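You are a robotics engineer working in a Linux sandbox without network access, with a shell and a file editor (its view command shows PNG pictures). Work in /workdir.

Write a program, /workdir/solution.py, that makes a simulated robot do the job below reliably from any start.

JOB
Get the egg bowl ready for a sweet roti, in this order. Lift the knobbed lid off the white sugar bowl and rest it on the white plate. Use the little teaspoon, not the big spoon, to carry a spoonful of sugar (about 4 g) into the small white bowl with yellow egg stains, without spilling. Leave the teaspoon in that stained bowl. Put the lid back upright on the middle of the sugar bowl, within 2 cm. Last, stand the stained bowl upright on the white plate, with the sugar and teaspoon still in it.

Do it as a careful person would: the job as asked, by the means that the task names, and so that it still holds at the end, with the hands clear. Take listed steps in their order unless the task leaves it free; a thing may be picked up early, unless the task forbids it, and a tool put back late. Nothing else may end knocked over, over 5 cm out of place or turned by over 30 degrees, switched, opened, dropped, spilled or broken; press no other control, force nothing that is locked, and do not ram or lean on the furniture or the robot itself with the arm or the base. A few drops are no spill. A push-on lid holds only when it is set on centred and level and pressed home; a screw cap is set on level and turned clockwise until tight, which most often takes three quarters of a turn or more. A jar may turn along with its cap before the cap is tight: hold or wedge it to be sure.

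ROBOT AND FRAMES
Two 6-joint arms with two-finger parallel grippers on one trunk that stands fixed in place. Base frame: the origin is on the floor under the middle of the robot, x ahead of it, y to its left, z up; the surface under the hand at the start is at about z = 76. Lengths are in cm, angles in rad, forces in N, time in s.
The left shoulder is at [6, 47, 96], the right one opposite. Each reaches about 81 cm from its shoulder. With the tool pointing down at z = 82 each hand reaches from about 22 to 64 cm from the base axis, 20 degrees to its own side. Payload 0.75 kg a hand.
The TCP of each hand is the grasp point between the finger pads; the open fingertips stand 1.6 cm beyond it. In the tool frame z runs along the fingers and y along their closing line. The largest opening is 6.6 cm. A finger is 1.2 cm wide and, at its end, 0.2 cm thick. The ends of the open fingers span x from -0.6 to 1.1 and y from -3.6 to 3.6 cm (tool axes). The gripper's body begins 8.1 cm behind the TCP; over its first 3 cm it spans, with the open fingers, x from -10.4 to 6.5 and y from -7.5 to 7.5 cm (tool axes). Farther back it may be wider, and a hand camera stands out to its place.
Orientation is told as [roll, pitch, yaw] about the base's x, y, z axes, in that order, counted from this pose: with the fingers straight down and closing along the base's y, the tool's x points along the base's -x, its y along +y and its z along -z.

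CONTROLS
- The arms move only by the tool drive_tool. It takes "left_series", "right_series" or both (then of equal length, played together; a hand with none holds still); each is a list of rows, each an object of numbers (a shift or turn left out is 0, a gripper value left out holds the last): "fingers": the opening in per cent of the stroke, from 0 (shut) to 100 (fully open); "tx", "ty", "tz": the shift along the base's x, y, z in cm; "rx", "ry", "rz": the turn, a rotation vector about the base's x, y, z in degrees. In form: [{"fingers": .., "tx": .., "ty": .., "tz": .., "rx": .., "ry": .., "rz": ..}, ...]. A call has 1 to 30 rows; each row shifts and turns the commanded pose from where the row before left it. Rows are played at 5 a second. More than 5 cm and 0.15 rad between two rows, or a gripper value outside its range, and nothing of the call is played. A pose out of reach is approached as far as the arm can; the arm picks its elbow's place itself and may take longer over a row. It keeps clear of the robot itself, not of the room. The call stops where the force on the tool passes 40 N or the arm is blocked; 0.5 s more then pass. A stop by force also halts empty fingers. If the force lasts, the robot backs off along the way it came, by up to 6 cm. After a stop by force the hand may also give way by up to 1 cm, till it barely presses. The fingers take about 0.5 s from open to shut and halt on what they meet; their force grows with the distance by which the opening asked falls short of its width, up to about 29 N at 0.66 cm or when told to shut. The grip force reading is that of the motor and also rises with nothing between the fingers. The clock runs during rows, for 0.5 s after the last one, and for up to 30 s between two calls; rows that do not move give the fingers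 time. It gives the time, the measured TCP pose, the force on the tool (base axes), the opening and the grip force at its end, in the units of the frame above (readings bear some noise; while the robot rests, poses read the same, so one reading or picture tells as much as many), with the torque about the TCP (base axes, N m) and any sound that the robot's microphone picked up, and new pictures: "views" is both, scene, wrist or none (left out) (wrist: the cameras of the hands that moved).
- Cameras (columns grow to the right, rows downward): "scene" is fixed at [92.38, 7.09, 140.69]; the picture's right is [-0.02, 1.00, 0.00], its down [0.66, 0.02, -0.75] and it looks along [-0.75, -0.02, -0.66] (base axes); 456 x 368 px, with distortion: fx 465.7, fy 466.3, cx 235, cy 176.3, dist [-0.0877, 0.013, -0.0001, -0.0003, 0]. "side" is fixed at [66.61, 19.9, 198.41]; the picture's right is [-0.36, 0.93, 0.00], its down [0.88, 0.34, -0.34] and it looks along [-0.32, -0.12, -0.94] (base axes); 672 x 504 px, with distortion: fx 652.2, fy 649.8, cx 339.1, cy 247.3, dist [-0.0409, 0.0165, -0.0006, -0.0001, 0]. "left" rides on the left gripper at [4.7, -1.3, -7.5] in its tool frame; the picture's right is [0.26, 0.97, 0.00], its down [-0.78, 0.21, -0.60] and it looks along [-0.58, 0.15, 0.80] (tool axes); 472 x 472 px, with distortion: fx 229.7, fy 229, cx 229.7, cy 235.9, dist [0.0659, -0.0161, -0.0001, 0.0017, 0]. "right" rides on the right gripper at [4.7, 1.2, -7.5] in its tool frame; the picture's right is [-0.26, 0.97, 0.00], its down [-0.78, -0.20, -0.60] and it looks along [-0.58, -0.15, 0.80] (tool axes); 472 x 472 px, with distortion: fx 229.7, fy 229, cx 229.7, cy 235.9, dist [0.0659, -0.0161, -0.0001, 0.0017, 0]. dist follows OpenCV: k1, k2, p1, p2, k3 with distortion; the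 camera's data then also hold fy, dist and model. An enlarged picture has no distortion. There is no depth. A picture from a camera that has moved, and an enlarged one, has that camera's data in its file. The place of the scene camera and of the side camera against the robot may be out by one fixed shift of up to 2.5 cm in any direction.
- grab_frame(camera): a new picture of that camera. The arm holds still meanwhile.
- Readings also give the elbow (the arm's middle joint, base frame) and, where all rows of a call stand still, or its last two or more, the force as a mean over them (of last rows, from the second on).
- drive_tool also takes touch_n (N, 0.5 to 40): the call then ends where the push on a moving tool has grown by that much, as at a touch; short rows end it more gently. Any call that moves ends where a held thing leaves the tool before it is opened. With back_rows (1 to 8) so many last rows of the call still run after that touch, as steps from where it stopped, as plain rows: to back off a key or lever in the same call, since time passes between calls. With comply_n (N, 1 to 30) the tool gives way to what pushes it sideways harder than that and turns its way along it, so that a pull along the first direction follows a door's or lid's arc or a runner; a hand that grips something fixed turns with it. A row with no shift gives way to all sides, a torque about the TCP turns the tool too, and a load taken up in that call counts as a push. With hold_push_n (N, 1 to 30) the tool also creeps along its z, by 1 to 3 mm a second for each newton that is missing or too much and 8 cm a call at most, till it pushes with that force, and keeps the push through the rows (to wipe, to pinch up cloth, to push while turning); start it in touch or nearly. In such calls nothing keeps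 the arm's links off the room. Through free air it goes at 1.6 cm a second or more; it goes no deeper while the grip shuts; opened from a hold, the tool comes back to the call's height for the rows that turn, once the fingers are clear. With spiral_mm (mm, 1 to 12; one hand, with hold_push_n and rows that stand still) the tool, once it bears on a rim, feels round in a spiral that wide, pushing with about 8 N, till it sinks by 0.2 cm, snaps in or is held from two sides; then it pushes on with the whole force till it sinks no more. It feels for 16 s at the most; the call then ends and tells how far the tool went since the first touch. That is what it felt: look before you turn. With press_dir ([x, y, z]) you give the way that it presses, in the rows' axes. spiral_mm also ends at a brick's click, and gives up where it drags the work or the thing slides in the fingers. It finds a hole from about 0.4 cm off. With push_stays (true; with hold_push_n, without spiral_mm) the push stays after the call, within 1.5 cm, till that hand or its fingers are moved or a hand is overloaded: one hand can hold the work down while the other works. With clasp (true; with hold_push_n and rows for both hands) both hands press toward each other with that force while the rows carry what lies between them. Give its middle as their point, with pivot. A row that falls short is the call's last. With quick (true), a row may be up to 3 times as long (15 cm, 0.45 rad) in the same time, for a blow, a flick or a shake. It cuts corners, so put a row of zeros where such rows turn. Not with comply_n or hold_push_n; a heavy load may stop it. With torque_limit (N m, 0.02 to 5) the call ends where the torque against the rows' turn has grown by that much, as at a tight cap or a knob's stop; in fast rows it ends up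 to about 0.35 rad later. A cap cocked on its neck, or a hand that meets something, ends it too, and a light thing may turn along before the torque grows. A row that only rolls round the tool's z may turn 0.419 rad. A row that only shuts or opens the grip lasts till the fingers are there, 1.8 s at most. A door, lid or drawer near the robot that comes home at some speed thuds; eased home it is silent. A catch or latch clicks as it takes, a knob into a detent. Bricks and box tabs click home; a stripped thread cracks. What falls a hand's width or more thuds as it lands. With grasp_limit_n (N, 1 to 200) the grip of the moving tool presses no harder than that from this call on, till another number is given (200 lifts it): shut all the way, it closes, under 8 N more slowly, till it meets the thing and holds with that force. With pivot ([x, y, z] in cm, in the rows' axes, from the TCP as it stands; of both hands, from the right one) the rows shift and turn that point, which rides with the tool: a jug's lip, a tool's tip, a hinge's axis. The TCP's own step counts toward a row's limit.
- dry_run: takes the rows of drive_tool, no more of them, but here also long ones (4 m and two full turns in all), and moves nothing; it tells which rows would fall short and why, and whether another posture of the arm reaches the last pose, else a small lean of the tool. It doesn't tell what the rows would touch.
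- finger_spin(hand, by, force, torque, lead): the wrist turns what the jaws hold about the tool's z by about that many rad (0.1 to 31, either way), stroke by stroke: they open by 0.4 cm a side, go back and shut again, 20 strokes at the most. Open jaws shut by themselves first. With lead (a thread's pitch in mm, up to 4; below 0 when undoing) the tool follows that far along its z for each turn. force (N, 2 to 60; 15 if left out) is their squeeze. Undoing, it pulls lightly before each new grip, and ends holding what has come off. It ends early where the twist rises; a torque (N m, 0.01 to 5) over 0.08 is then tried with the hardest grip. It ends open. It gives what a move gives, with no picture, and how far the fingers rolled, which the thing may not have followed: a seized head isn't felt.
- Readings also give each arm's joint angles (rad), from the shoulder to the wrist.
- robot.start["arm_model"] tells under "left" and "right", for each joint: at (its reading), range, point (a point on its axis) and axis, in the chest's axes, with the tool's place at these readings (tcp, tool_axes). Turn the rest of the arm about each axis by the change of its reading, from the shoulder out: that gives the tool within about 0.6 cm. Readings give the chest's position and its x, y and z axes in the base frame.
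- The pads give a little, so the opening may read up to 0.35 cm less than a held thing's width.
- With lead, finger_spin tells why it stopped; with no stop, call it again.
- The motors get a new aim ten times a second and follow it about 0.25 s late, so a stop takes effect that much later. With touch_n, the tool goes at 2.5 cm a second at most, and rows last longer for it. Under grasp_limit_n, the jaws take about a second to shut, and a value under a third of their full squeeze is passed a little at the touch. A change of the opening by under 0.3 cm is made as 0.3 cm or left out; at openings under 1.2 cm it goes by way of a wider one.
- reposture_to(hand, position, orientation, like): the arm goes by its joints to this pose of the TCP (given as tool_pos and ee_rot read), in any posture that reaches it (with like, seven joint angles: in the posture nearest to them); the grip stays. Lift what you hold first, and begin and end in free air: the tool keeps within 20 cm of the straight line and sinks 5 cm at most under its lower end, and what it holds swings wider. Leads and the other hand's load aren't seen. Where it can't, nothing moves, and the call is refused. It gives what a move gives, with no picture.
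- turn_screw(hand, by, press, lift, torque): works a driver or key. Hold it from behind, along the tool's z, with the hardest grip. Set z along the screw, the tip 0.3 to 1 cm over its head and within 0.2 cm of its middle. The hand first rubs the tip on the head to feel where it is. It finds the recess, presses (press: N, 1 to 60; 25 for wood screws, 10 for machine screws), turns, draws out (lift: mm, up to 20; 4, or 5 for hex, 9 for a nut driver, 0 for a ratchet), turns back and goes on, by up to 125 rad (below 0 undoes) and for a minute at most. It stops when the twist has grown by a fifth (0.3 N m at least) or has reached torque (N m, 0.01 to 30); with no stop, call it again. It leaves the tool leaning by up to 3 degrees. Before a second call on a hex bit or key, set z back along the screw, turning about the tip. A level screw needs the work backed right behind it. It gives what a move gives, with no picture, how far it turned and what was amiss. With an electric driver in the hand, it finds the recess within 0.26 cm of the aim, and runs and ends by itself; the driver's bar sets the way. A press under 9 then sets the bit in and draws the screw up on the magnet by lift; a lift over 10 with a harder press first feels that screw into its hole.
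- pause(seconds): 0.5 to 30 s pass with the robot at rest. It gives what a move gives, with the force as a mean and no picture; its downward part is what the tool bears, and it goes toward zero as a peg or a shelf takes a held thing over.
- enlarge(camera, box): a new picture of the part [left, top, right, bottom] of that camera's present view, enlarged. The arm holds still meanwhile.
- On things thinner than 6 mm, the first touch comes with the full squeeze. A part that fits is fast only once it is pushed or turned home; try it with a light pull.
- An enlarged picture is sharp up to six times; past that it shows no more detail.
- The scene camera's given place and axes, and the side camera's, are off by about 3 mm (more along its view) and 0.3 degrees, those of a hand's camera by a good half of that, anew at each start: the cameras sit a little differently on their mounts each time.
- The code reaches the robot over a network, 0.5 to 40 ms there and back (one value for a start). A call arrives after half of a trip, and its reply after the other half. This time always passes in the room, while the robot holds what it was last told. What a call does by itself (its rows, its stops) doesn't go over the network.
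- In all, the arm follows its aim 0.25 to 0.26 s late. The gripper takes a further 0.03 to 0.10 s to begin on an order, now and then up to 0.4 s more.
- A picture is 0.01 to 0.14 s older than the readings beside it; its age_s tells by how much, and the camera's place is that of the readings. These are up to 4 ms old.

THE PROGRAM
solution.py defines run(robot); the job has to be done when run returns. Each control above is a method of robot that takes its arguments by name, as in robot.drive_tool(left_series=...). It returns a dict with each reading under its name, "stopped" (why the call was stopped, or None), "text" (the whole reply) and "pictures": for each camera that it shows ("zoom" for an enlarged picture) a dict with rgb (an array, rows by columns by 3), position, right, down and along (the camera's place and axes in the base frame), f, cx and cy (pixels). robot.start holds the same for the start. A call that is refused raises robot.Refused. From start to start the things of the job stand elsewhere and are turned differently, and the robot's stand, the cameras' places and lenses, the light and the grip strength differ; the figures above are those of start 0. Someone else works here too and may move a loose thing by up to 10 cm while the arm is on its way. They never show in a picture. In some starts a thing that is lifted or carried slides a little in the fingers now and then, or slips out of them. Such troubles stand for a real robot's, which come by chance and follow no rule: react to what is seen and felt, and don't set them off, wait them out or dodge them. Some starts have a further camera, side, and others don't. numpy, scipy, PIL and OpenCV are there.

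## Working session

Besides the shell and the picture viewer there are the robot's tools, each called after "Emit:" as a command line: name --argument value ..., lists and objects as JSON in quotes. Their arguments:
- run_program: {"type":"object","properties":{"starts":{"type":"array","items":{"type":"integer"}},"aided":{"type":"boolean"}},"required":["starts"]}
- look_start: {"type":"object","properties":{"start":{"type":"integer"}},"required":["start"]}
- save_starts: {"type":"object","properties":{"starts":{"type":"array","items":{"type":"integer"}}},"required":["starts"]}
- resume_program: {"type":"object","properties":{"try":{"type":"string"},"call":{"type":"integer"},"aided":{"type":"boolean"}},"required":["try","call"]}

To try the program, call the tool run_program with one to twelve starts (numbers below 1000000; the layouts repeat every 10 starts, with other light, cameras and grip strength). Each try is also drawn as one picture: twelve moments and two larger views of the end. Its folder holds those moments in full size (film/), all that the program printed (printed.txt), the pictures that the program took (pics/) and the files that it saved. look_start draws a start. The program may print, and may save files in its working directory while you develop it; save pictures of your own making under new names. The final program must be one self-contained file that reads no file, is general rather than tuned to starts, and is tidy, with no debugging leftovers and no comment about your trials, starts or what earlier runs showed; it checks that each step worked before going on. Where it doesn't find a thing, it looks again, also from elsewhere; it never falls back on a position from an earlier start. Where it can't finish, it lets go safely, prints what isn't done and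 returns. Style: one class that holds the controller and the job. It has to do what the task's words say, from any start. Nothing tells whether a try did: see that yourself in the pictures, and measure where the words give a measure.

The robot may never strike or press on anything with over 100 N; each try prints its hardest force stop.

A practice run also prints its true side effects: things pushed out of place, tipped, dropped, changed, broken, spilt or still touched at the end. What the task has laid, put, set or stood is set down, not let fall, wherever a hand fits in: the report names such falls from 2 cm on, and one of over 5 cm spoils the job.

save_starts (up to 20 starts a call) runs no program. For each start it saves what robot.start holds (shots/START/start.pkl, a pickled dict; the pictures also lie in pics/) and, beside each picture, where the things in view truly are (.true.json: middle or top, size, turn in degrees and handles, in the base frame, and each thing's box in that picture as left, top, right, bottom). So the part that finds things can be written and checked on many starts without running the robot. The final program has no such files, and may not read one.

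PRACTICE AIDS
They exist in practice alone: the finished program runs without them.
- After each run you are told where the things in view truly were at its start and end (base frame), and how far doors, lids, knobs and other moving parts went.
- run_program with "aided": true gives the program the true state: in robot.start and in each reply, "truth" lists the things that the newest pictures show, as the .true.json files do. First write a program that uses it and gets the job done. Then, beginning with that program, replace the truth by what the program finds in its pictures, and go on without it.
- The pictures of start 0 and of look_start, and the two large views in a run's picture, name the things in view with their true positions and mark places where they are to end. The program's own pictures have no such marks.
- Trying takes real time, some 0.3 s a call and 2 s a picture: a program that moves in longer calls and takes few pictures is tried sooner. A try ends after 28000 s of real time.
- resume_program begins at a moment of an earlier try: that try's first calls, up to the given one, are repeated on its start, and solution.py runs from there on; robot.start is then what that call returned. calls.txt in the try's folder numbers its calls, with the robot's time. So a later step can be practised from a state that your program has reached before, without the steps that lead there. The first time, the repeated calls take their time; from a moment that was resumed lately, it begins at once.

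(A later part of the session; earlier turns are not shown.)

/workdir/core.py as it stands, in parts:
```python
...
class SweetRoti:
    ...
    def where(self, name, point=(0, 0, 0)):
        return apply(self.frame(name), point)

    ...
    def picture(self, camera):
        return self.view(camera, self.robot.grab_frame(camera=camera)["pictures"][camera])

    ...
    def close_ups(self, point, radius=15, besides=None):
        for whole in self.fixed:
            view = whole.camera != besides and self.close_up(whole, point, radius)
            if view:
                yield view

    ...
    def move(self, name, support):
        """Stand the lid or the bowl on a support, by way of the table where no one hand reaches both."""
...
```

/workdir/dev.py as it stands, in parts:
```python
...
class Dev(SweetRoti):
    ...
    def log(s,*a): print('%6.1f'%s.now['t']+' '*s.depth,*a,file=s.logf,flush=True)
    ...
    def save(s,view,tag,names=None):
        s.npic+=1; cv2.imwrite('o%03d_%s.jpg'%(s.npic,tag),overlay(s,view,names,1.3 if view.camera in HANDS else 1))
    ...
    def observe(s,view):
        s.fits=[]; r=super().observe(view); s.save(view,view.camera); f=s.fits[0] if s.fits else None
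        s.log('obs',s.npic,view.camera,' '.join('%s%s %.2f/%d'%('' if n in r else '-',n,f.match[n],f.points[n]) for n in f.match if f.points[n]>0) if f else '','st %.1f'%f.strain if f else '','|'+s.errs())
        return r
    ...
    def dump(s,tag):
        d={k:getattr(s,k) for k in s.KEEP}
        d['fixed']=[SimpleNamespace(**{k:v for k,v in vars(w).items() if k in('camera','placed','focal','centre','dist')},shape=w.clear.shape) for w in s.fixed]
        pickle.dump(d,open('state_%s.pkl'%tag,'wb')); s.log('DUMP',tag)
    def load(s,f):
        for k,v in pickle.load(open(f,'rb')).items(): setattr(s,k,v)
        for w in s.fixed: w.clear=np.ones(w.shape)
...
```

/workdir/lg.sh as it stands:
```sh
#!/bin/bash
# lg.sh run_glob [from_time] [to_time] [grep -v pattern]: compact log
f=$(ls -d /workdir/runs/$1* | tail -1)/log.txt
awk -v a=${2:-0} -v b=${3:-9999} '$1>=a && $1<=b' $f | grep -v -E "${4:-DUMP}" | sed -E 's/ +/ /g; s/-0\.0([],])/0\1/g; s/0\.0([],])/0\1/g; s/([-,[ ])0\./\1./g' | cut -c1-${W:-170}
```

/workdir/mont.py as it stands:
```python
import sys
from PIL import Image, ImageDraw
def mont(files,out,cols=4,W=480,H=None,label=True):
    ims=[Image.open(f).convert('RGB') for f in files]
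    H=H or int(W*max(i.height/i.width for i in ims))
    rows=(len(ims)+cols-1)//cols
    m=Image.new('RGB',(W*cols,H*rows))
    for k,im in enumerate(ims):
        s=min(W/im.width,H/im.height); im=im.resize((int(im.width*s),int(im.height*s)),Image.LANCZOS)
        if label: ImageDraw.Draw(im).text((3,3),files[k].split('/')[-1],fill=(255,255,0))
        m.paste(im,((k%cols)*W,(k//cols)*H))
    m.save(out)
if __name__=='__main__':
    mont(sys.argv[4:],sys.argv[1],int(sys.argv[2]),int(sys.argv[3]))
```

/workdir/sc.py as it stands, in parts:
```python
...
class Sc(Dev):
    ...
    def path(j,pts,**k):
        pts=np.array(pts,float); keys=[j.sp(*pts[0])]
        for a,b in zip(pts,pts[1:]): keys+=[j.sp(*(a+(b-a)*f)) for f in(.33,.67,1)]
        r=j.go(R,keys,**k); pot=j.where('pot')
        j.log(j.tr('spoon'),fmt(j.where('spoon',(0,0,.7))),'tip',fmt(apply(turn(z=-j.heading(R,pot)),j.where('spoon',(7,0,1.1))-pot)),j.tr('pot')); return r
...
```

View /workdir/pics/a.png

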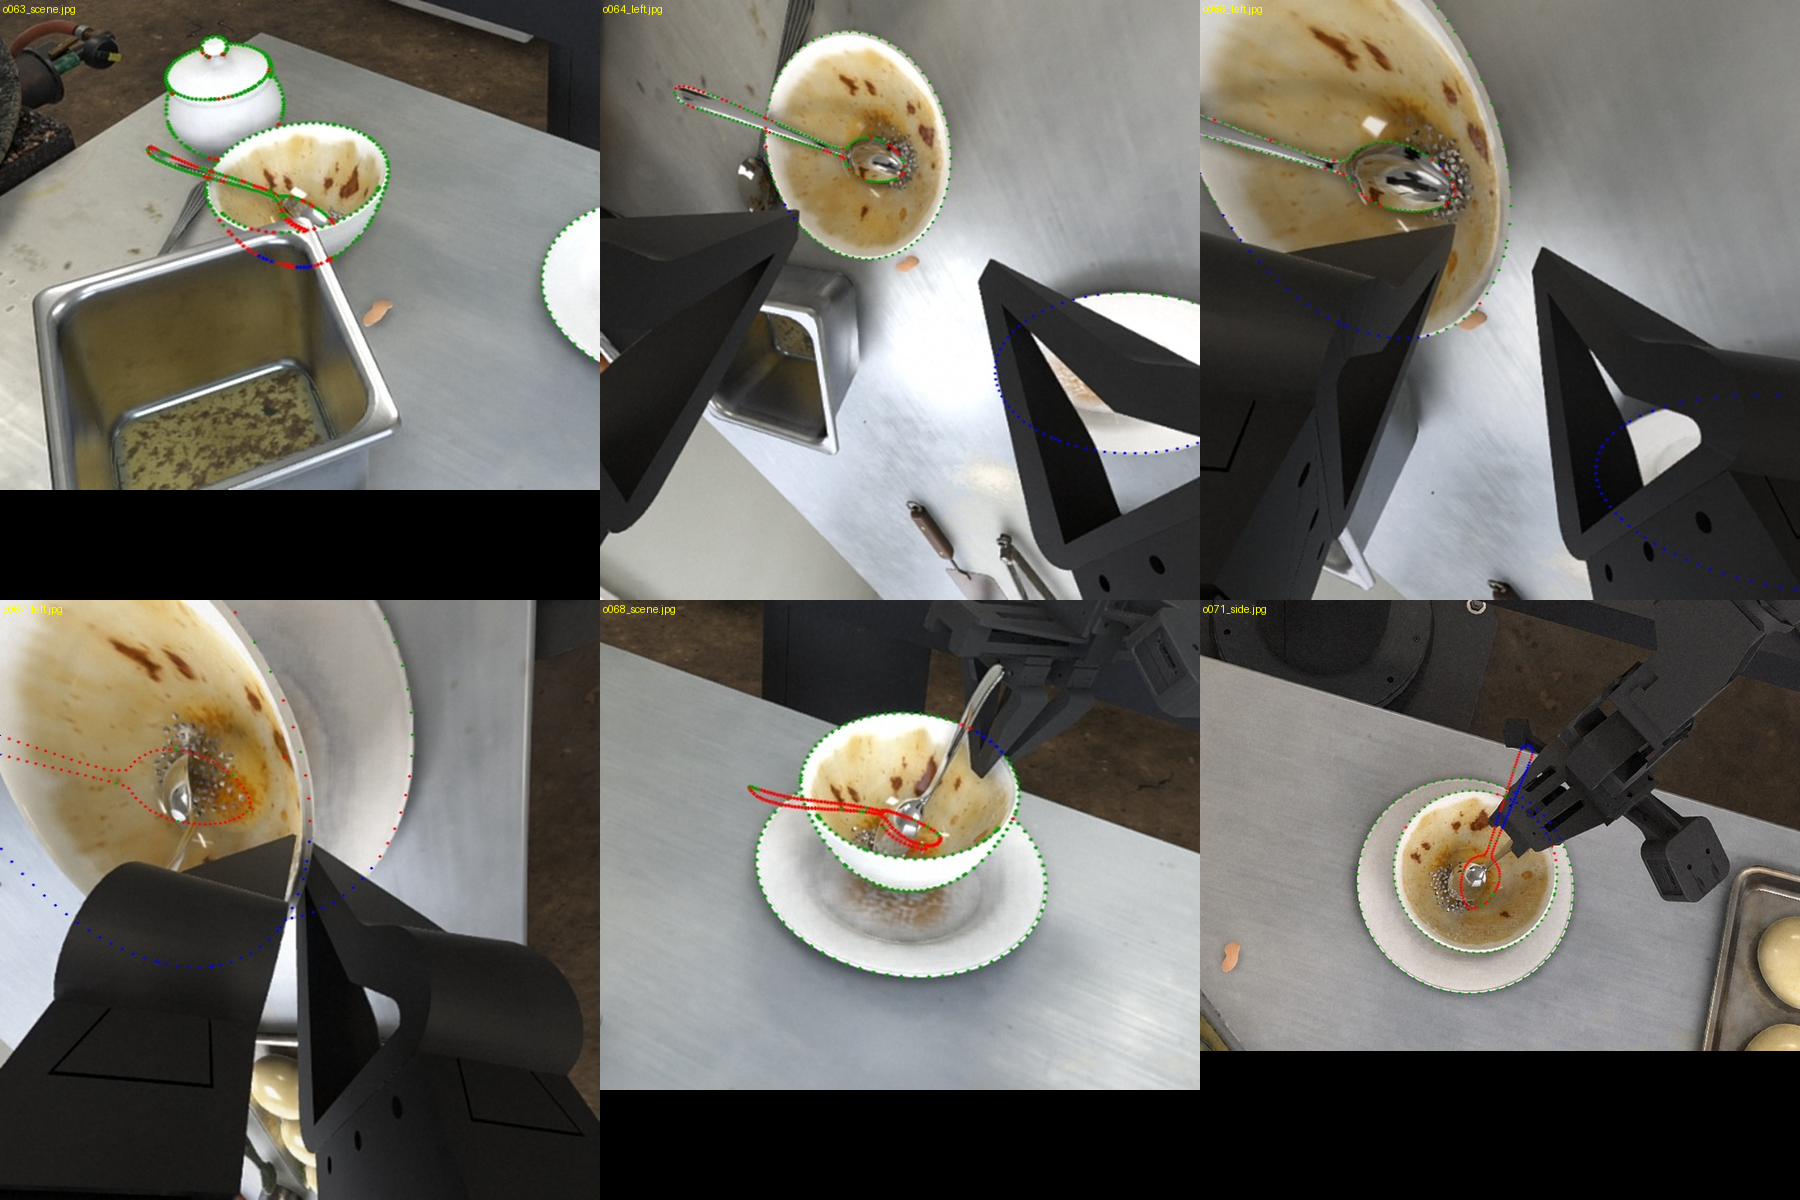

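```bash
cd /workdir && awk '{print}' runs/020_start36/calls.txt | sed -n '128,150p' | cut -c1-140; ls runs/020_start36/*.pkl runs/020_start36/film; grep -n "22[0-9]\.[0-9]\|23[0-3]\.[0-9]" runs/020_start36/calls.txt | head -3 | cut -c1-200
```

```text
128 206.6 s drive_tool
129 208.0 s drive_tool
130 208.9 s drive_tool
131 208.9 s grab_frame
132 209.3 s enlarge
133 209.7 s enlarge
134 210.1 s enlarge
135 210.4 s enlarge
136 210.5 s enlarge
137 215.2 s drive_tool
138 215.2 s grab_frame
139 216.8 s drive_tool
140 218.6 s drive_tool
141 218.6 s grab_frame
142 220.3 s drive_tool
143 220.3 s grab_frame
144 222.1 s drive_tool
145 223.5 s drive_tool
146 228.0 s drive_tool
147 232.3 s drive_tool
148 233.3 s drive_tool
149 233.3 s grab_frame
150 234.3 s enlarge
runs/020_start36/load1.pkl
runs/020_start36/load2.pkl
runs/020_start36/state_01move.pkl
runs/020_start36/state_02add_sugar.pkl
runs/020_start36/state_03scoop.pkl
runs/020_start36/state_04pour.pkl
runs/020_start36/state_05move.pkl
runs/020_start36/state_06move.pkl
runs/020_start36/state_07move.pkl
runs/020_start36/state_08move.pkl

runs/020_start36/film:
00_0s.png
01_17s.png
02_38s.png
03_57s.png
04_73s.png
05_94s.png
06_114s.png
07_144s.png
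08_175s.png
09_207s.png
10_249s.png
11_285s.png
142:142 220.3 s drive_tool
143:143 220.3 s grab_frame
144:144 222.1 s drive_tool
```

```bash
cd /workdir && cat > solution.py <<'E'
import sys; sys.path.insert(0,'/workdir')
from dev import *
def run(robot):
    j=Dev(robot,'/workdir/runs/020_start36/state_06move.pkl')
    for k in range(2):
        j.now=robot.pause(seconds=.5)
        v=next(j.close_ups(j.where('bowl',(0,0,4)),12)); j.save(v,'c')
        j.log([(t['name'],t['centre'],t['tilt'],t.get('yaw')) for t in robot.grab_frame(camera='scene')['truth'] if t['name'] in('teaspoon','small white bowl')])
E
```

```text
(no output)
```

Emit:
resume_program --try "020_start36" --call 145 --aided true

```text
start 36: the program ran to its end; ended at 226 s after 6 calls; force stops 0; side effects: egg bowl is still touched; picture: runs/021_start36/film.png
truly, at the start (base frame, cm): sugar bowl lid middle [43.0, -15.0, 83.6], turned 90.0 degrees; used plate middle [41.3, 22.6, 77.0], turned 150.0 degrees; teaspoon middle [32.3, -0.3, 76.7], turned 86.0 degrees; sugar bowl middle [43.0, -15.0, 79.2], turned 90.0 degrees; small white bowl middle [49.0, -1.9, 79.1], turned 90.0 degrees; steel spoon middle [55.4, -8.8, 76.7], turned 27.0 degrees; eggshell chip middle [52.0, 6.6, 76.2], turned 90.0 degrees; big-blistered roti middle [62.3, -33.2, 80.4]; square steel pan middle [66.0, 7.4, 81.0], turned 56.0 degrees
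truly, at the end (base frame, cm): sugar bowl lid middle [43.0, -15.0, 83.6], turned 92.0 degrees; used plate middle [41.3, 22.6, 77.0], turned 150.0 degrees; teaspoon middle [51.1, -4.7, 80.8], turned 126.0 degrees; sugar bowl middle [43.0, -14.9, 79.2], turned 91.0 degrees; small white bowl middle [49.1, -1.8, 79.1], turned 92.0 degrees; eggshell chip middle [52.0, 6.6, 76.2], turned 90.0 degrees; steel spoon middle [55.4, -8.8, 76.7], turned 27.0 degrees; square steel pan middle [66.0, 7.4, 81.0], turned 56.0 degrees; egg middle [79.2, -5.1, 78.9], turned 20.0 degrees; fried dough scrap middle [76.6, -18.1, 79.8], turned 90.0 degrees; egg middle [81.2, -9.0, 78.5], turned -46.0 degrees; gas knob middle [29.3, -49.3, 66.0], turned to 0.0 degrees (shut 0.0, open 150.0); big-blistered roti middle [62.3, -33.2, 80.4]; egg middle [82.1, -13.3, 79.1], turned 129.0 degrees; dark-freckled roti middle [61.7, -49.7, 80.3]; steel basin middle [89.7, -6.1, 82.2], turned 90.0 degrees
truly, parts that move: gas knob turns from 0 (shut) to 150 (open) degrees: 0 at the start, 0 to 0 on the way, 0 at the end
```

Emit:
resume_program --try "020_start36" --call 146 --aided true

```text
start 36: the program ran to its end; ended at 230 s after 6 calls; force stops 0; side effects: egg bowl is still touched; picture: runs/022_start36/film.png
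truly, at the start (base frame, cm): sugar bowl lid middle [43.0, -15.0, 83.6], turned 90.0 degrees; used plate middle [41.3, 22.6, 77.0], turned 150.0 degrees; teaspoon middle [32.3, -0.3, 76.7], turned 86.0 degrees; sugar bowl middle [43.0, -15.0, 79.2], turned 90.0 degrees; small white bowl middle [49.0, -1.9, 79.1], turned 90.0 degrees; steel spoon middle [55.4, -8.8, 76.7], turned 27.0 degrees; eggshell chip middle [52.0, 6.6, 76.2], turned 90.0 degrees; big-blistered roti middle [62.3, -33.2, 80.4]; square steel pan middle [66.0, 7.4, 81.0], turned 56.0 degrees
truly, at the end (base frame, cm): sugar bowl lid middle [43.0, -15.0, 83.6], turned 92.0 degrees; used plate middle [41.3, 22.6, 77.0], turned 150.0 degrees; teaspoon middle [48.3, 5.8, 84.8], turned 130.0 degrees; sugar bowl middle [43.0, -14.9, 79.2], turned 91.0 degrees; small white bowl middle [46.0, 8.6, 83.2], turned 97.0 degrees; eggshell chip middle [52.0, 6.6, 76.2], turned 90.0 degrees; square steel pan middle [66.0, 7.4, 81.0], turned 56.0 degrees; steel spoon middle [55.4, -8.8, 76.7], turned 27.0 degrees; dough ball middle [39.5, 49.1, 78.1]; gas knob middle [29.3, -49.3, 66.0], turned to 0.0 degrees (shut 0.0, open 150.0); dough ball middle [47.9, 49.5, 78.1]; egg middle [79.2, -5.1, 78.9], turned 20.0 degrees; big-blistered roti middle [62.3, -33.2, 80.4]; dark-freckled roti middle [61.7, -49.7, 80.3]
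truly, parts that move: gas knob turns from 0 (shut) to 150 (open) degrees: 0 at the start, 0 to 0 on the way, 0 at the end
```

```bash
cd /workdir; cat runs/021_start36/log.txt | cut -c1-200; ls runs | tail -3; cat runs/022_start36/log.txt | cut -c1-200
```

```text
 224.5 [('teaspoon', [51.0, -4.7, 80.8], 36, 125.0), ('small white bowl', [49.1, -1.8, 79.1], 1, 92.0)]
 225.7 [('teaspoon', [51.1, -4.7, 80.8], 35, 126.0), ('small white bowl', [49.1, -1.8, 79.1], 2, 92.0)]
020_start41
021_start36
022_start36
 229.0 [('teaspoon', [48.3, 5.8, 84.8], 33, 130.0), ('small white bowl', [46.0, 8.6, 83.2], 4, 97.0)]
 230.2 [('teaspoon', [48.3, 5.8, 84.8], 33, 130.0), ('small white bowl', [46.0, 8.6, 83.2], 4, 97.0)]
```

```bash
cd /workdir && ls runs/020_start36 | grep -v -E "^o[0-9]|state_|load"; ls runs/020_start36/pics | head -5; head -3 runs/020_start36/calls.txt; for n in 33 34 36 38 39 41; do echo == $n; t=$(grep "move bowl" runs/020_start$n/log.txt | head -1 | awk '{print $1}'); W=400 ./lg.sh 020_start$n $t 999 | grep -E "obs .* left" | sed -E "s/ (plate|lid|pot)\[[^]]*\](t[0-9/]*)?//g" | cut -c1-130 | sed -n '3,6p'; done
```

```text
calls.txt
film
film.png
log.txt
pics
printed.txt
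solution.py
000_left.json
000_left.png
000_right.json
000_right.png
000_scene.json
1 0.8 s reposture_to
2 5.6 s drive_tool
3 6.4 s reposture_to
== 33
 249.9 obs 73 left bowl .79/40 spoon .67/95 st .9 | spoon[.3,-.2,0]t41/42 bowl[.5,-.3,-.1]
 251.5 obs 74 left bowl .83/28 spoon .67/83 st .8 | spoon[.3,-.2,0]t42/42 bowl[.5,-.4,-.1]
 265.1 obs 75 left bowl .68/32 -plate .99/13 spoon .74/81 st 2.2 | spoon[.2,-.3,.2]t40/37 bowl[.6,-.5,.1]t3/4
 267.2 obs 77 left bowl .88/27 -plate .90/12 spoon .72/81 st 1.1 | spoon[.3,-.3,.2]t43/41 bowl[.5,-.4,0]
== 34
 240.6 obs 68 left bowl .76/46 -plate .20/6 spoon .67/97 st 2.5 | spoon[-1.0,.3,0]t40/42 bowl[-.8,.3,0]
 242.2 obs 69 left bowl .83/26 -plate .37/3 spoon .69/83 st .8 | spoon[-1.0,.3,-.1]t41/42 bowl[-.8,.2,0]
 255.7 obs 70 left bowl .66/28 -plate .53/13 spoon .69/88 st 4.0 | spoon[-.2,.5,-.8]t35/35 bowl[-.6,.7,-.6]t6/3
 258.3 obs 72 left bowl .84/30 -plate .76/12 spoon .70/88 st 1.4 | spoon[-.4,.5,-.4]t38/40 bowl[-.7,.6,-.2]t1/2
== 36
 218.6 obs 65 left bowl .87/40 spoon .67/104 st .8 | spoon[.1,0,0]t38/38 bowl[.2,-.2,-.1]
 220.3 obs 66 left bowl .87/26 spoon .69/90 st .4 | spoon[.1,0,0]t38/38 bowl[.2,-.2,-.1]
 233.3 obs 67 left -bowl .43/29 -plate .97/13 -spoon .23/85 st 2.2 | spoon[3.9,-3.9,-1.0]t38/121 bowl[.2,-.5,.8]t0/4
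 243.2 obs 75 left bowl .61/31 -plate .92/13 -spoon .24/93 st 2.2 | spoon[4.0,-3.7,-2.1]t34/121 bowl[.2,-.3,0]t5/4
== 38
 243.8 obs 68 left bowl .85/41 -plate .98/11 spoon .57/104 st 1.2 | spoon[.2,.1,-.1]t38/37 bowl[.2,0,-.1]
 246.3 obs 69 left bowl .82/26 -plate .99/5 spoon .70/81 st .7 | spoon[.1,.2,-.1]t38/37 bowl[.3,0,-.1]
 261.0 obs 70 left bowl .90/28 -plate .92/13 spoon .74/79 st 2.8 | spoon[.1,.1,0]t34/34 bowl[.1,0,.1]t5/4
 263.3 obs 72 left bowl .85/30 -plate .88/12 spoon .73/79 st 1.0 | spoon[.1,0,-.1]t40/37 bowl[.2,0,0]t0/1
== 39
 257.2 obs 68 left bowl .59/43 -plate .51/3 spoon .65/103 st 1.0 | spoon[-.3,-.3,-.2]t39/35 bowl[-.2,-.3,0]
 258.9 obs 69 left bowl .86/28 spoon .67/75 st .8 | spoon[-.3,-.2,-.2]t39/35 bowl[-.2,-.3,0]
 272.3 obs 70 left bowl .60/29 -plate .97/13 spoon .74/78 st 1.5 | spoon[-.3,-.2,.1]t37/32 bowl[0,-.5,.3]t1/3
 274.5 obs 72 left bowl .85/29 -plate .85/12 spoon .74/81 st 1.2 | spoon[-.2,-.3,.1]t35/34 bowl[-.1,-.4,0]t0/1
== 41
 213.0 obs 63 left bowl .77/41 spoon .67/96 st 1.3 | spoon[.4,-.2,0]t43/42 bowl[.5,-.3,-.1]
 215.6 obs 64 left bowl .81/27 spoon .75/78 st .5 | spoon[.4,-.2,0]t44/42 bowl[.5,-.3,-.1]
 228.0 obs 65 left bowl .66/22 -plate .70/13 spoon .51/57 st 4.0 | spoon[.8,-.4,.3]t43/35 bowl[.8,0,.2]t2/5
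 230.3 obs 67 left bowl .88/28 -plate .81/12 spoon .77/64 st 2.4 | spoon[.7,.1,-.3]t40/37 bowl[.6,0,-.1]t1/1
```

```bash
cd /workdir && cat > solution.py <<'E'
import sys; sys.path.insert(0,'/workdir')
from dev import *
class Tap:
    def __init__(s,r): s.r=r; s.rows=[]; s.start=r.start; s.Refused=r.Refused
    def __getattr__(s,k): return getattr(s.r,k)
    def drive_tool(s,**k):
        o=s.r.drive_tool(**k); s.rows.append((o['t'],k)); pickle.dump(s.rows,open('rows.pkl','wb')); return o
def run(robot):
    j=Dev(Tap(robot),'/workdir/runs/020_start36/state_06move.pkl')
    w=j.watch
    def watch(hand,*n):
        if 'plate' in n:
            j.observe(j.picture(hand)); raise SystemExit
        w(hand,*n)
    j.watch=watch
    try: j.move('bowl','plate')
    except SystemExit: pass
E
```

```text
(no output)
```

Emit:
resume_program --try "020_start36" --call 134 --aided true

```text
start 36: the program ran to its end; ended at 237 s after 19 calls; force stops 0; side effects: egg bowl is still touched; teaspoon is still touched; picture: runs/023_start36/film.png
truly, at the start (base frame, cm): sugar bowl lid middle [43.0, -15.0, 83.6], turned 90.0 degrees; used plate middle [41.3, 22.6, 77.0], turned 150.0 degrees; teaspoon middle [32.3, -0.3, 76.7], turned 86.0 degrees; sugar bowl middle [43.0, -15.0, 79.2], turned 90.0 degrees; small white bowl middle [49.0, -1.9, 79.1], turned 90.0 degrees; steel spoon middle [55.4, -8.8, 76.7], turned 27.0 degrees; eggshell chip middle [52.0, 6.6, 76.2], turned 90.0 degrees; big-blistered roti middle [62.3, -33.2, 80.4]; square steel pan middle [66.0, 7.4, 81.0], turned 56.0 degrees
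truly, at the end (base frame, cm): sugar bowl lid middle [43.0, -15.0, 83.6], turned 92.0 degrees; used plate middle [41.3, 22.6, 77.0], turned 150.0 degrees; teaspoon middle [39.9, 23.7, 85.1], turned -34.0 degrees; sugar bowl middle [43.0, -14.9, 79.2], turned 91.0 degrees; small white bowl middle [41.2, 22.7, 81.3], turned 107.0 degrees; dough ball middle [39.5, 49.1, 78.1]; eggshell chip middle [52.0, 6.6, 76.2], turned 90.0 degrees; dough ball middle [47.9, 49.5, 78.1]; dough ball middle [39.2, 57.6, 78.1]; dough tray middle [43.5, 58.0, 76.9], turned 92.0 degrees; dough ball middle [47.6, 58.0, 78.1]; square steel pan middle [66.0, 7.4, 81.0], turned 56.0 degrees; gas knob middle [29.3, -49.3, 66.0], turned to 0.0 degrees (shut 0.0, open 150.0); steel spoon middle [55.4, -8.8, 76.7], turned 27.0 degrees; dough ball middle [39.0, 66.2, 78.1]; dough ball middle [47.4, 66.6, 78.1]
truly, parts that move: gas knob turns from 0 (shut) to 150 (open) degrees: 0 at the start, 0 to 0 on the way, 0 at the end
```

```bash
cd /workdir && d=$(ls -d runs/*_start36 | tail -1); tail -5 $d/log.txt | cut -c1-200; python3 - <<E
import pickle,numpy as np
np.set_printoptions(precision=2,suppress=True,linewidth=150)
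R=pickle.load(open('$d/rows.pkl','rb'))
for t,k in R[-3:]:
    print(t,len(k['left_series']))
    if len(k['left_series'])>8: print(np.array([list(r.values()) for r in k['left_series']]).T)
E
```

```text
 226.4   grip l 0 0.23
 226.4  > set_down left plate
 235.2   go l [36.8,25.7,84.7] err [0.13,0.17,-0.02] F [4.0,-1.0,6.0] w 0.23 dt 9
 237.1   go l [36.8,25.7,84.7] err [0.0,-0.03,0.02] F [5.0,-2.0,-8.0] w 0.23 dt 2
 237.1   obs 6 left bowl 0.54/28 -plate 0.98/13 -spoon 0.21/86 st 3.3 | lid[0.2,-0.3,0.0] plate[0.2,-0.3,0.0] spoon[4.5,-3.7,-1.0]t38/120 pot[0.2,-0.3,0.0] bowl[0.5,-0.3,0.9]t0/4
235.2 19
[[-0.06 -0.12 -0.19 -0.26 -0.31 -0.36 -0.41 -0.44 -0.46 -0.47 -0.48 -0.47 -0.45 -0.41 -0.36 -0.5  -0.01 -0.01 -0.  ]
 [ 0.09  0.32  0.5   0.66  0.81  0.94  1.04  1.12  1.18  1.2   1.2   1.17  1.1   1.01  0.89  0.78 -0.02 -0.01 -0.  ]
 [-0.01 -0.02 -0.04 -0.05 -0.06 -0.07 -0.08 -0.08 -0.08 -0.08 -0.08 -0.07 -0.07 -0.06 -0.05 -1.34 -0.73 -0.46 -0.16]
 [-0.09  0.01  0.01  0.01  0.01  0.01  0.02  0.02  0.02  0.02  0.02  0.02  0.01  0.01  0.01  1.01 -0.04 -0.02 -0.01]
 [ 0.09  0.02  0.03  0.03  0.04  0.05  0.05  0.06  0.06  0.06  0.06  0.06  0.05  0.05  0.04  1.48  0.03  0.02  0.01]
 [ 0.12  0.16  0.24  0.33  0.42  0.51  0.58  0.66  0.73  0.79  0.83  0.85  0.84  0.81  0.75  0.52 -0.05 -0.03 -0.01]]
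236.2 2
237.1 2
```

```bash
cd /workdir && tail -8 runs/023_start36/calls.txt; cat > solution.py <<'E'
import sys; sys.path.insert(0,'/workdir')
from dev import *
def run(robot):
    j=Dev(robot,'/workdir/runs/020_start36/state_06move.pkl')
    rows=pickle.load(open('/workdir/runs/023_start36/rows.pkl','rb'))[-3][1]['left_series']
    for a,b in ((0,5),(5,8),(8,11),(11,13),(13,15),(15,17),(17,19)):
        j.now=robot.drive_tool(left_series=rows[a:b])
        T=robot.grab_frame(camera='scene')['truth']
        c=[t['centre'] for t in T if t['name']=='small white bowl'][0]
        v=next(j.close_ups(np.array(c)+[0,0,2],12)); cv2.imwrite('c%02d.jpg'%b,v.image[...,::-1])
        j.log(b,j.now['left_gripper_width'],j.now['left_wrist_force'],[(t['centre'],t['tilt'],t.get('yaw')) for t in T if t['name'] in('teaspoon','small white bowl')])
E
```

```text
146 223.3 s grab_frame
147 225.1 s drive_tool
148 226.4 s drive_tool
149 230.9 s drive_tool
150 235.2 s drive_tool
151 236.2 s drive_tool
152 237.1 s drive_tool
153 237.2 s grab_frame
```

Emit:
resume_program --try "023_start36" --call 149 --aided true

```text
start 36: the program ran to its end; ended at 239 s after 21 calls; force stops 0; side effects: egg bowl is still touched; teaspoon does not stay where it was left; picture: runs/024_start36/film.png
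truly, at the start (base frame, cm): sugar bowl lid middle [43.0, -15.0, 83.6], turned 90.0 degrees; used plate middle [41.3, 22.6, 77.0], turned 150.0 degrees; teaspoon middle [32.3, -0.3, 76.7], turned 86.0 degrees; sugar bowl middle [43.0, -15.0, 79.2], turned 90.0 degrees; small white bowl middle [49.0, -1.9, 79.1], turned 90.0 degrees; steel spoon middle [55.4, -8.8, 76.7], turned 27.0 degrees; eggshell chip middle [52.0, 6.6, 76.2], turned 90.0 degrees; big-blistered roti middle [62.3, -33.2, 80.4]; square steel pan middle [66.0, 7.4, 81.0], turned 56.0 degrees
truly, at the end (base frame, cm): sugar bowl lid middle [43.0, -15.0, 83.6], turned 92.0 degrees; used plate middle [41.3, 22.6, 77.0], turned 150.0 degrees; teaspoon middle [44.1, 20.6, 83.3], turned 141.0 degrees; sugar bowl middle [43.0, -14.9, 79.2], turned 91.0 degrees; small white bowl middle [41.2, 23.0, 81.7], turned 107.0 degrees; dough ball middle [39.5, 49.1, 78.1]; eggshell chip middle [52.0, 6.6, 76.2], turned 90.0 degrees; dough ball middle [47.9, 49.5, 78.1]; dough ball middle [39.2, 57.6, 78.1]; dough tray middle [43.5, 58.0, 76.9], turned 92.0 degrees; dough ball middle [47.6, 58.0, 78.1]; square steel pan middle [66.0, 7.4, 81.0], turned 56.0 degrees; gas knob middle [29.3, -49.3, 66.0], turned to 0.0 degrees (shut 0.0, open 150.0); steel spoon middle [55.4, -8.8, 76.7], turned 27.0 degrees; dough ball middle [39.0, 66.2, 78.1]; dough ball middle [47.4, 66.6, 78.1]
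truly, parts that move: gas knob turns from 0 (shut) to 150 (open) degrees: 0 at the start, 0 to 0 on the way, 0 at the end
[ WARN:0@53.010] global loadsave.cpp:1063 imwrite_ Unsupported depth image for selected encoder is fallbacked to CV_8U.
```

```bash
cd /workdir && d=$(ls -d runs/*_start36 | tail -1); cat $d/log.txt | cut -c1-200; python3 mont.py pics/a.png 4 450 $d/c*.jpg
```

```text
 232.5 5 0.23 [12.1, -13.5, -4.8] [([47.7, 8.0, 84.8], 34, 133.0), ([45.1, 10.9, 83.1], 4, 99.0)]
 233.7 8 0.23 [11.9, -12.2, -5.0] [([46.6, 11.5, 84.8], 34, 135.0), ([44.0, 14.2, 83.2], 4, 101.0)]
 235.0 11 0.23 [12.0, -10.6, -5.7] [([45.7, 15.2, 84.9], 34, 138.0), ([42.9, 17.8, 83.2], 4, 103.0)]
 236.0 13 0.23 [12.0, -9.9, -5.1] [([45.0, 17.5, 84.9], 34, 139.0), ([42.2, 20.1, 83.3], 4, 105.0)]
 237.1 15 0.23 [12.1, -8.8, -4.9] [([44.3, 19.7, 84.8], 34, 141.0), ([41.4, 22.1, 83.2], 4, 106.0)]
 238.1 17 0.23 [2.1, -3.1, 6.0] [([44.1, 20.5, 83.9], 34, 141.0), ([41.2, 23.0, 82.3], 4, 107.0)]
 239.2 19 0.23 [2.4, -3.2, 5.8] [([44.1, 20.5, 83.3], 34, 141.0), ([41.2, 23.0, 81.7], 4, 107.0)]
```

View /workdir/pics/a.png

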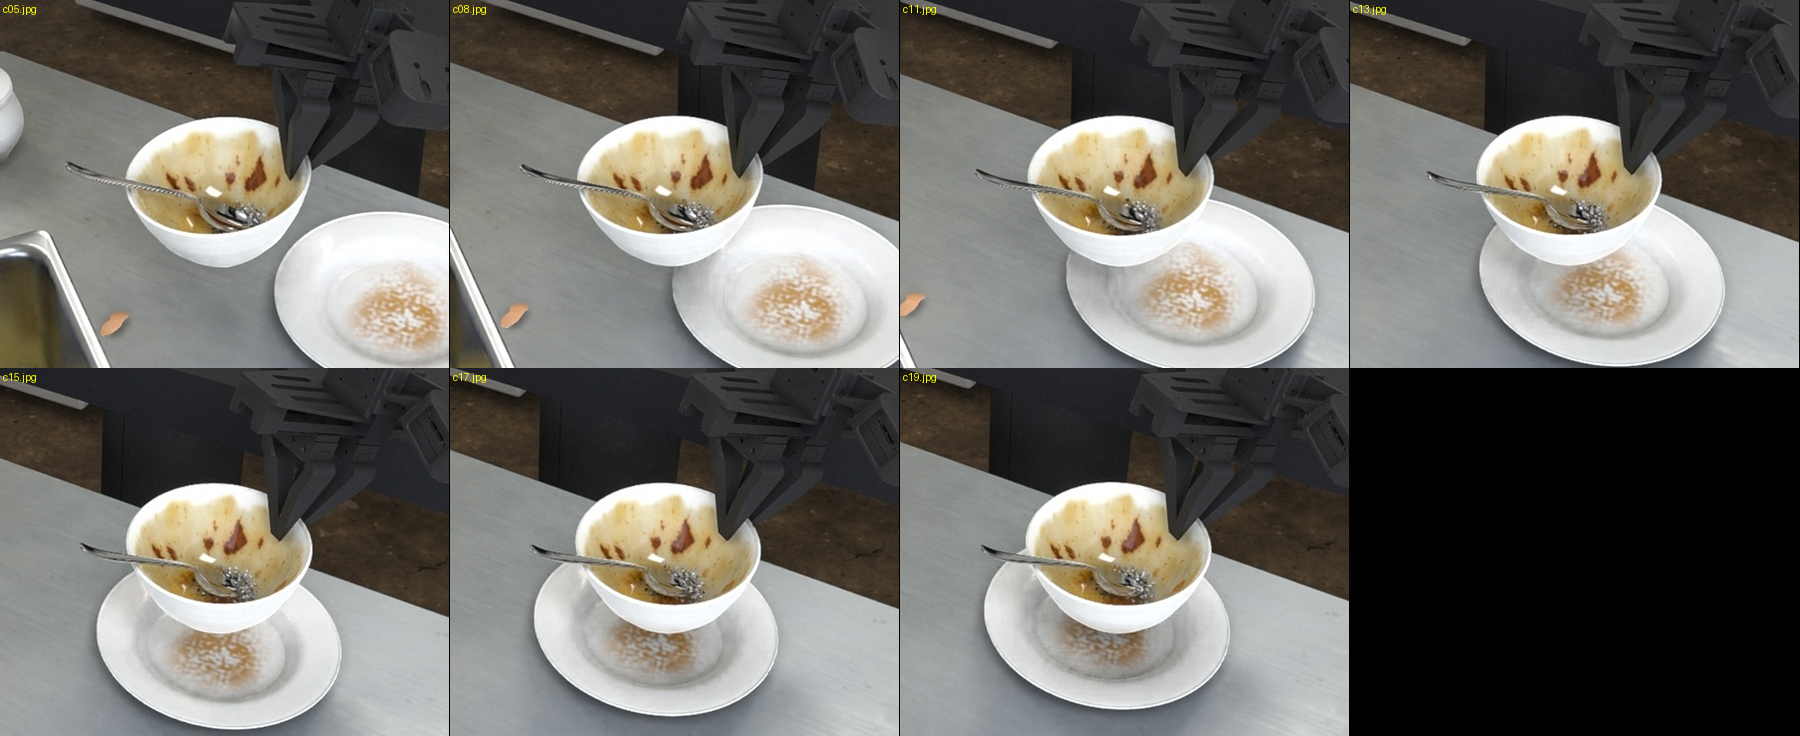

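```bash
cd /workdir && python3 - <<'E'
import pickle,numpy as np
np.set_printoptions(precision=2,suppress=True,linewidth=150)
R=pickle.load(open('runs/023_start36/rows.pkl','rb'))
for t,k in R[-2:]: print(np.array([list(r.values()) for r in k['left_series']]))
E
cat > solution.py <<'E'
import sys; sys.path.insert(0,'/workdir')
from dev import *
def run(robot):
    j=Dev(robot,'/workdir/runs/020_start36/state_06move.pkl')
    R=pickle.load(open('/workdir/runs/023_start36/rows.pkl','rb'))
    for k in (None,R[-2][1],R[-1][1]):
        if k: j.now=robot.drive_tool(**k)
        T=robot.grab_frame(camera='scene')['truth']
        j.log(j.now['left_gripper_width'],j.now['left_wrist_force'],[(t['centre'],t['tilt'],t.get('yaw')) for t in T if t['name'] in('teaspoon','small white bowl')])
E
```

```text
[[ 0.18 -0.28  0.74 -0.35 -0.7  -0.35]
 [-0.06 -0.08  0.01  0.04  0.03 -0.11]]
[[ 0.27 -0.18  0.61 -0.8  -1.13 -0.08]
 [ 0.04 -0.07  0.07 -0.15 -0.15  0.1 ]]
```

Emit:
resume_program --try "023_start36" --call 150 --aided true

```text
start 36: the program ran to its end; ended at 237 s after 5 calls; force stops 0; side effects: egg bowl is still touched; picture: runs/025_start36/film.png
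truly, at the start (base frame, cm): sugar bowl lid middle [43.0, -15.0, 83.6], turned 90.0 degrees; used plate middle [41.3, 22.6, 77.0], turned 150.0 degrees; teaspoon middle [32.3, -0.3, 76.7], turned 86.0 degrees; sugar bowl middle [43.0, -15.0, 79.2], turned 90.0 degrees; small white bowl middle [49.0, -1.9, 79.1], turned 90.0 degrees; steel spoon middle [55.4, -8.8, 76.7], turned 27.0 degrees; eggshell chip middle [52.0, 6.6, 76.2], turned 90.0 degrees; big-blistered roti middle [62.3, -33.2, 80.4]; square steel pan middle [66.0, 7.4, 81.0], turned 56.0 degrees
truly, at the end (base frame, cm): sugar bowl lid middle [43.0, -15.0, 83.6], turned 92.0 degrees; used plate middle [41.3, 22.6, 77.0], turned 150.0 degrees; teaspoon middle [43.9, 20.4, 83.3], turned 141.0 degrees; sugar bowl middle [43.0, -14.9, 79.2], turned 91.0 degrees; small white bowl middle [41.0, 22.9, 81.7], turned 107.0 degrees; dough ball middle [39.5, 49.1, 78.1]; eggshell chip middle [52.0, 6.6, 76.2], turned 90.0 degrees; dough ball middle [47.9, 49.5, 78.1]; dough ball middle [39.2, 57.6, 78.1]; dough tray middle [43.5, 58.0, 76.9], turned 92.0 degrees; dough ball middle [47.6, 58.0, 78.1]; square steel pan middle [66.0, 7.4, 81.0], turned 56.0 degrees; gas knob middle [29.3, -49.3, 66.0], turned to 0.0 degrees (shut 0.0, open 150.0); steel spoon middle [55.4, -8.8, 76.7], turned 27.0 degrees; dough ball middle [39.0, 66.2, 78.1]; dough ball middle [47.4, 66.6, 78.1]
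truly, parts that move: gas knob turns from 0 (shut) to 150 (open) degrees: 0 at the start, 0 to 0 on the way, 0 at the end
```

```bash
cd /workdir && d=$(ls -d runs/*_start36 | tail -1); cat $d/log.txt | cut -c1-200
```

```text
 235.2 0.23 [2.5, -2.9, 5.7] [([44.2, 20.6, 83.3], 34, 141.0), ([41.3, 23.0, 81.7], 4, 107.0)]
 236.2 0.23 [2.7, -1.7, -4.6] [([44.0, 20.5, 83.2], 33, 141.0), ([41.1, 22.9, 81.7], 4, 107.0)]
 237.2 0.23 [3.8, -1.4, -9.6] [([43.9, 20.4, 83.3], 33, 141.0), ([41.0, 22.9, 81.7], 4, 107.0)]
```

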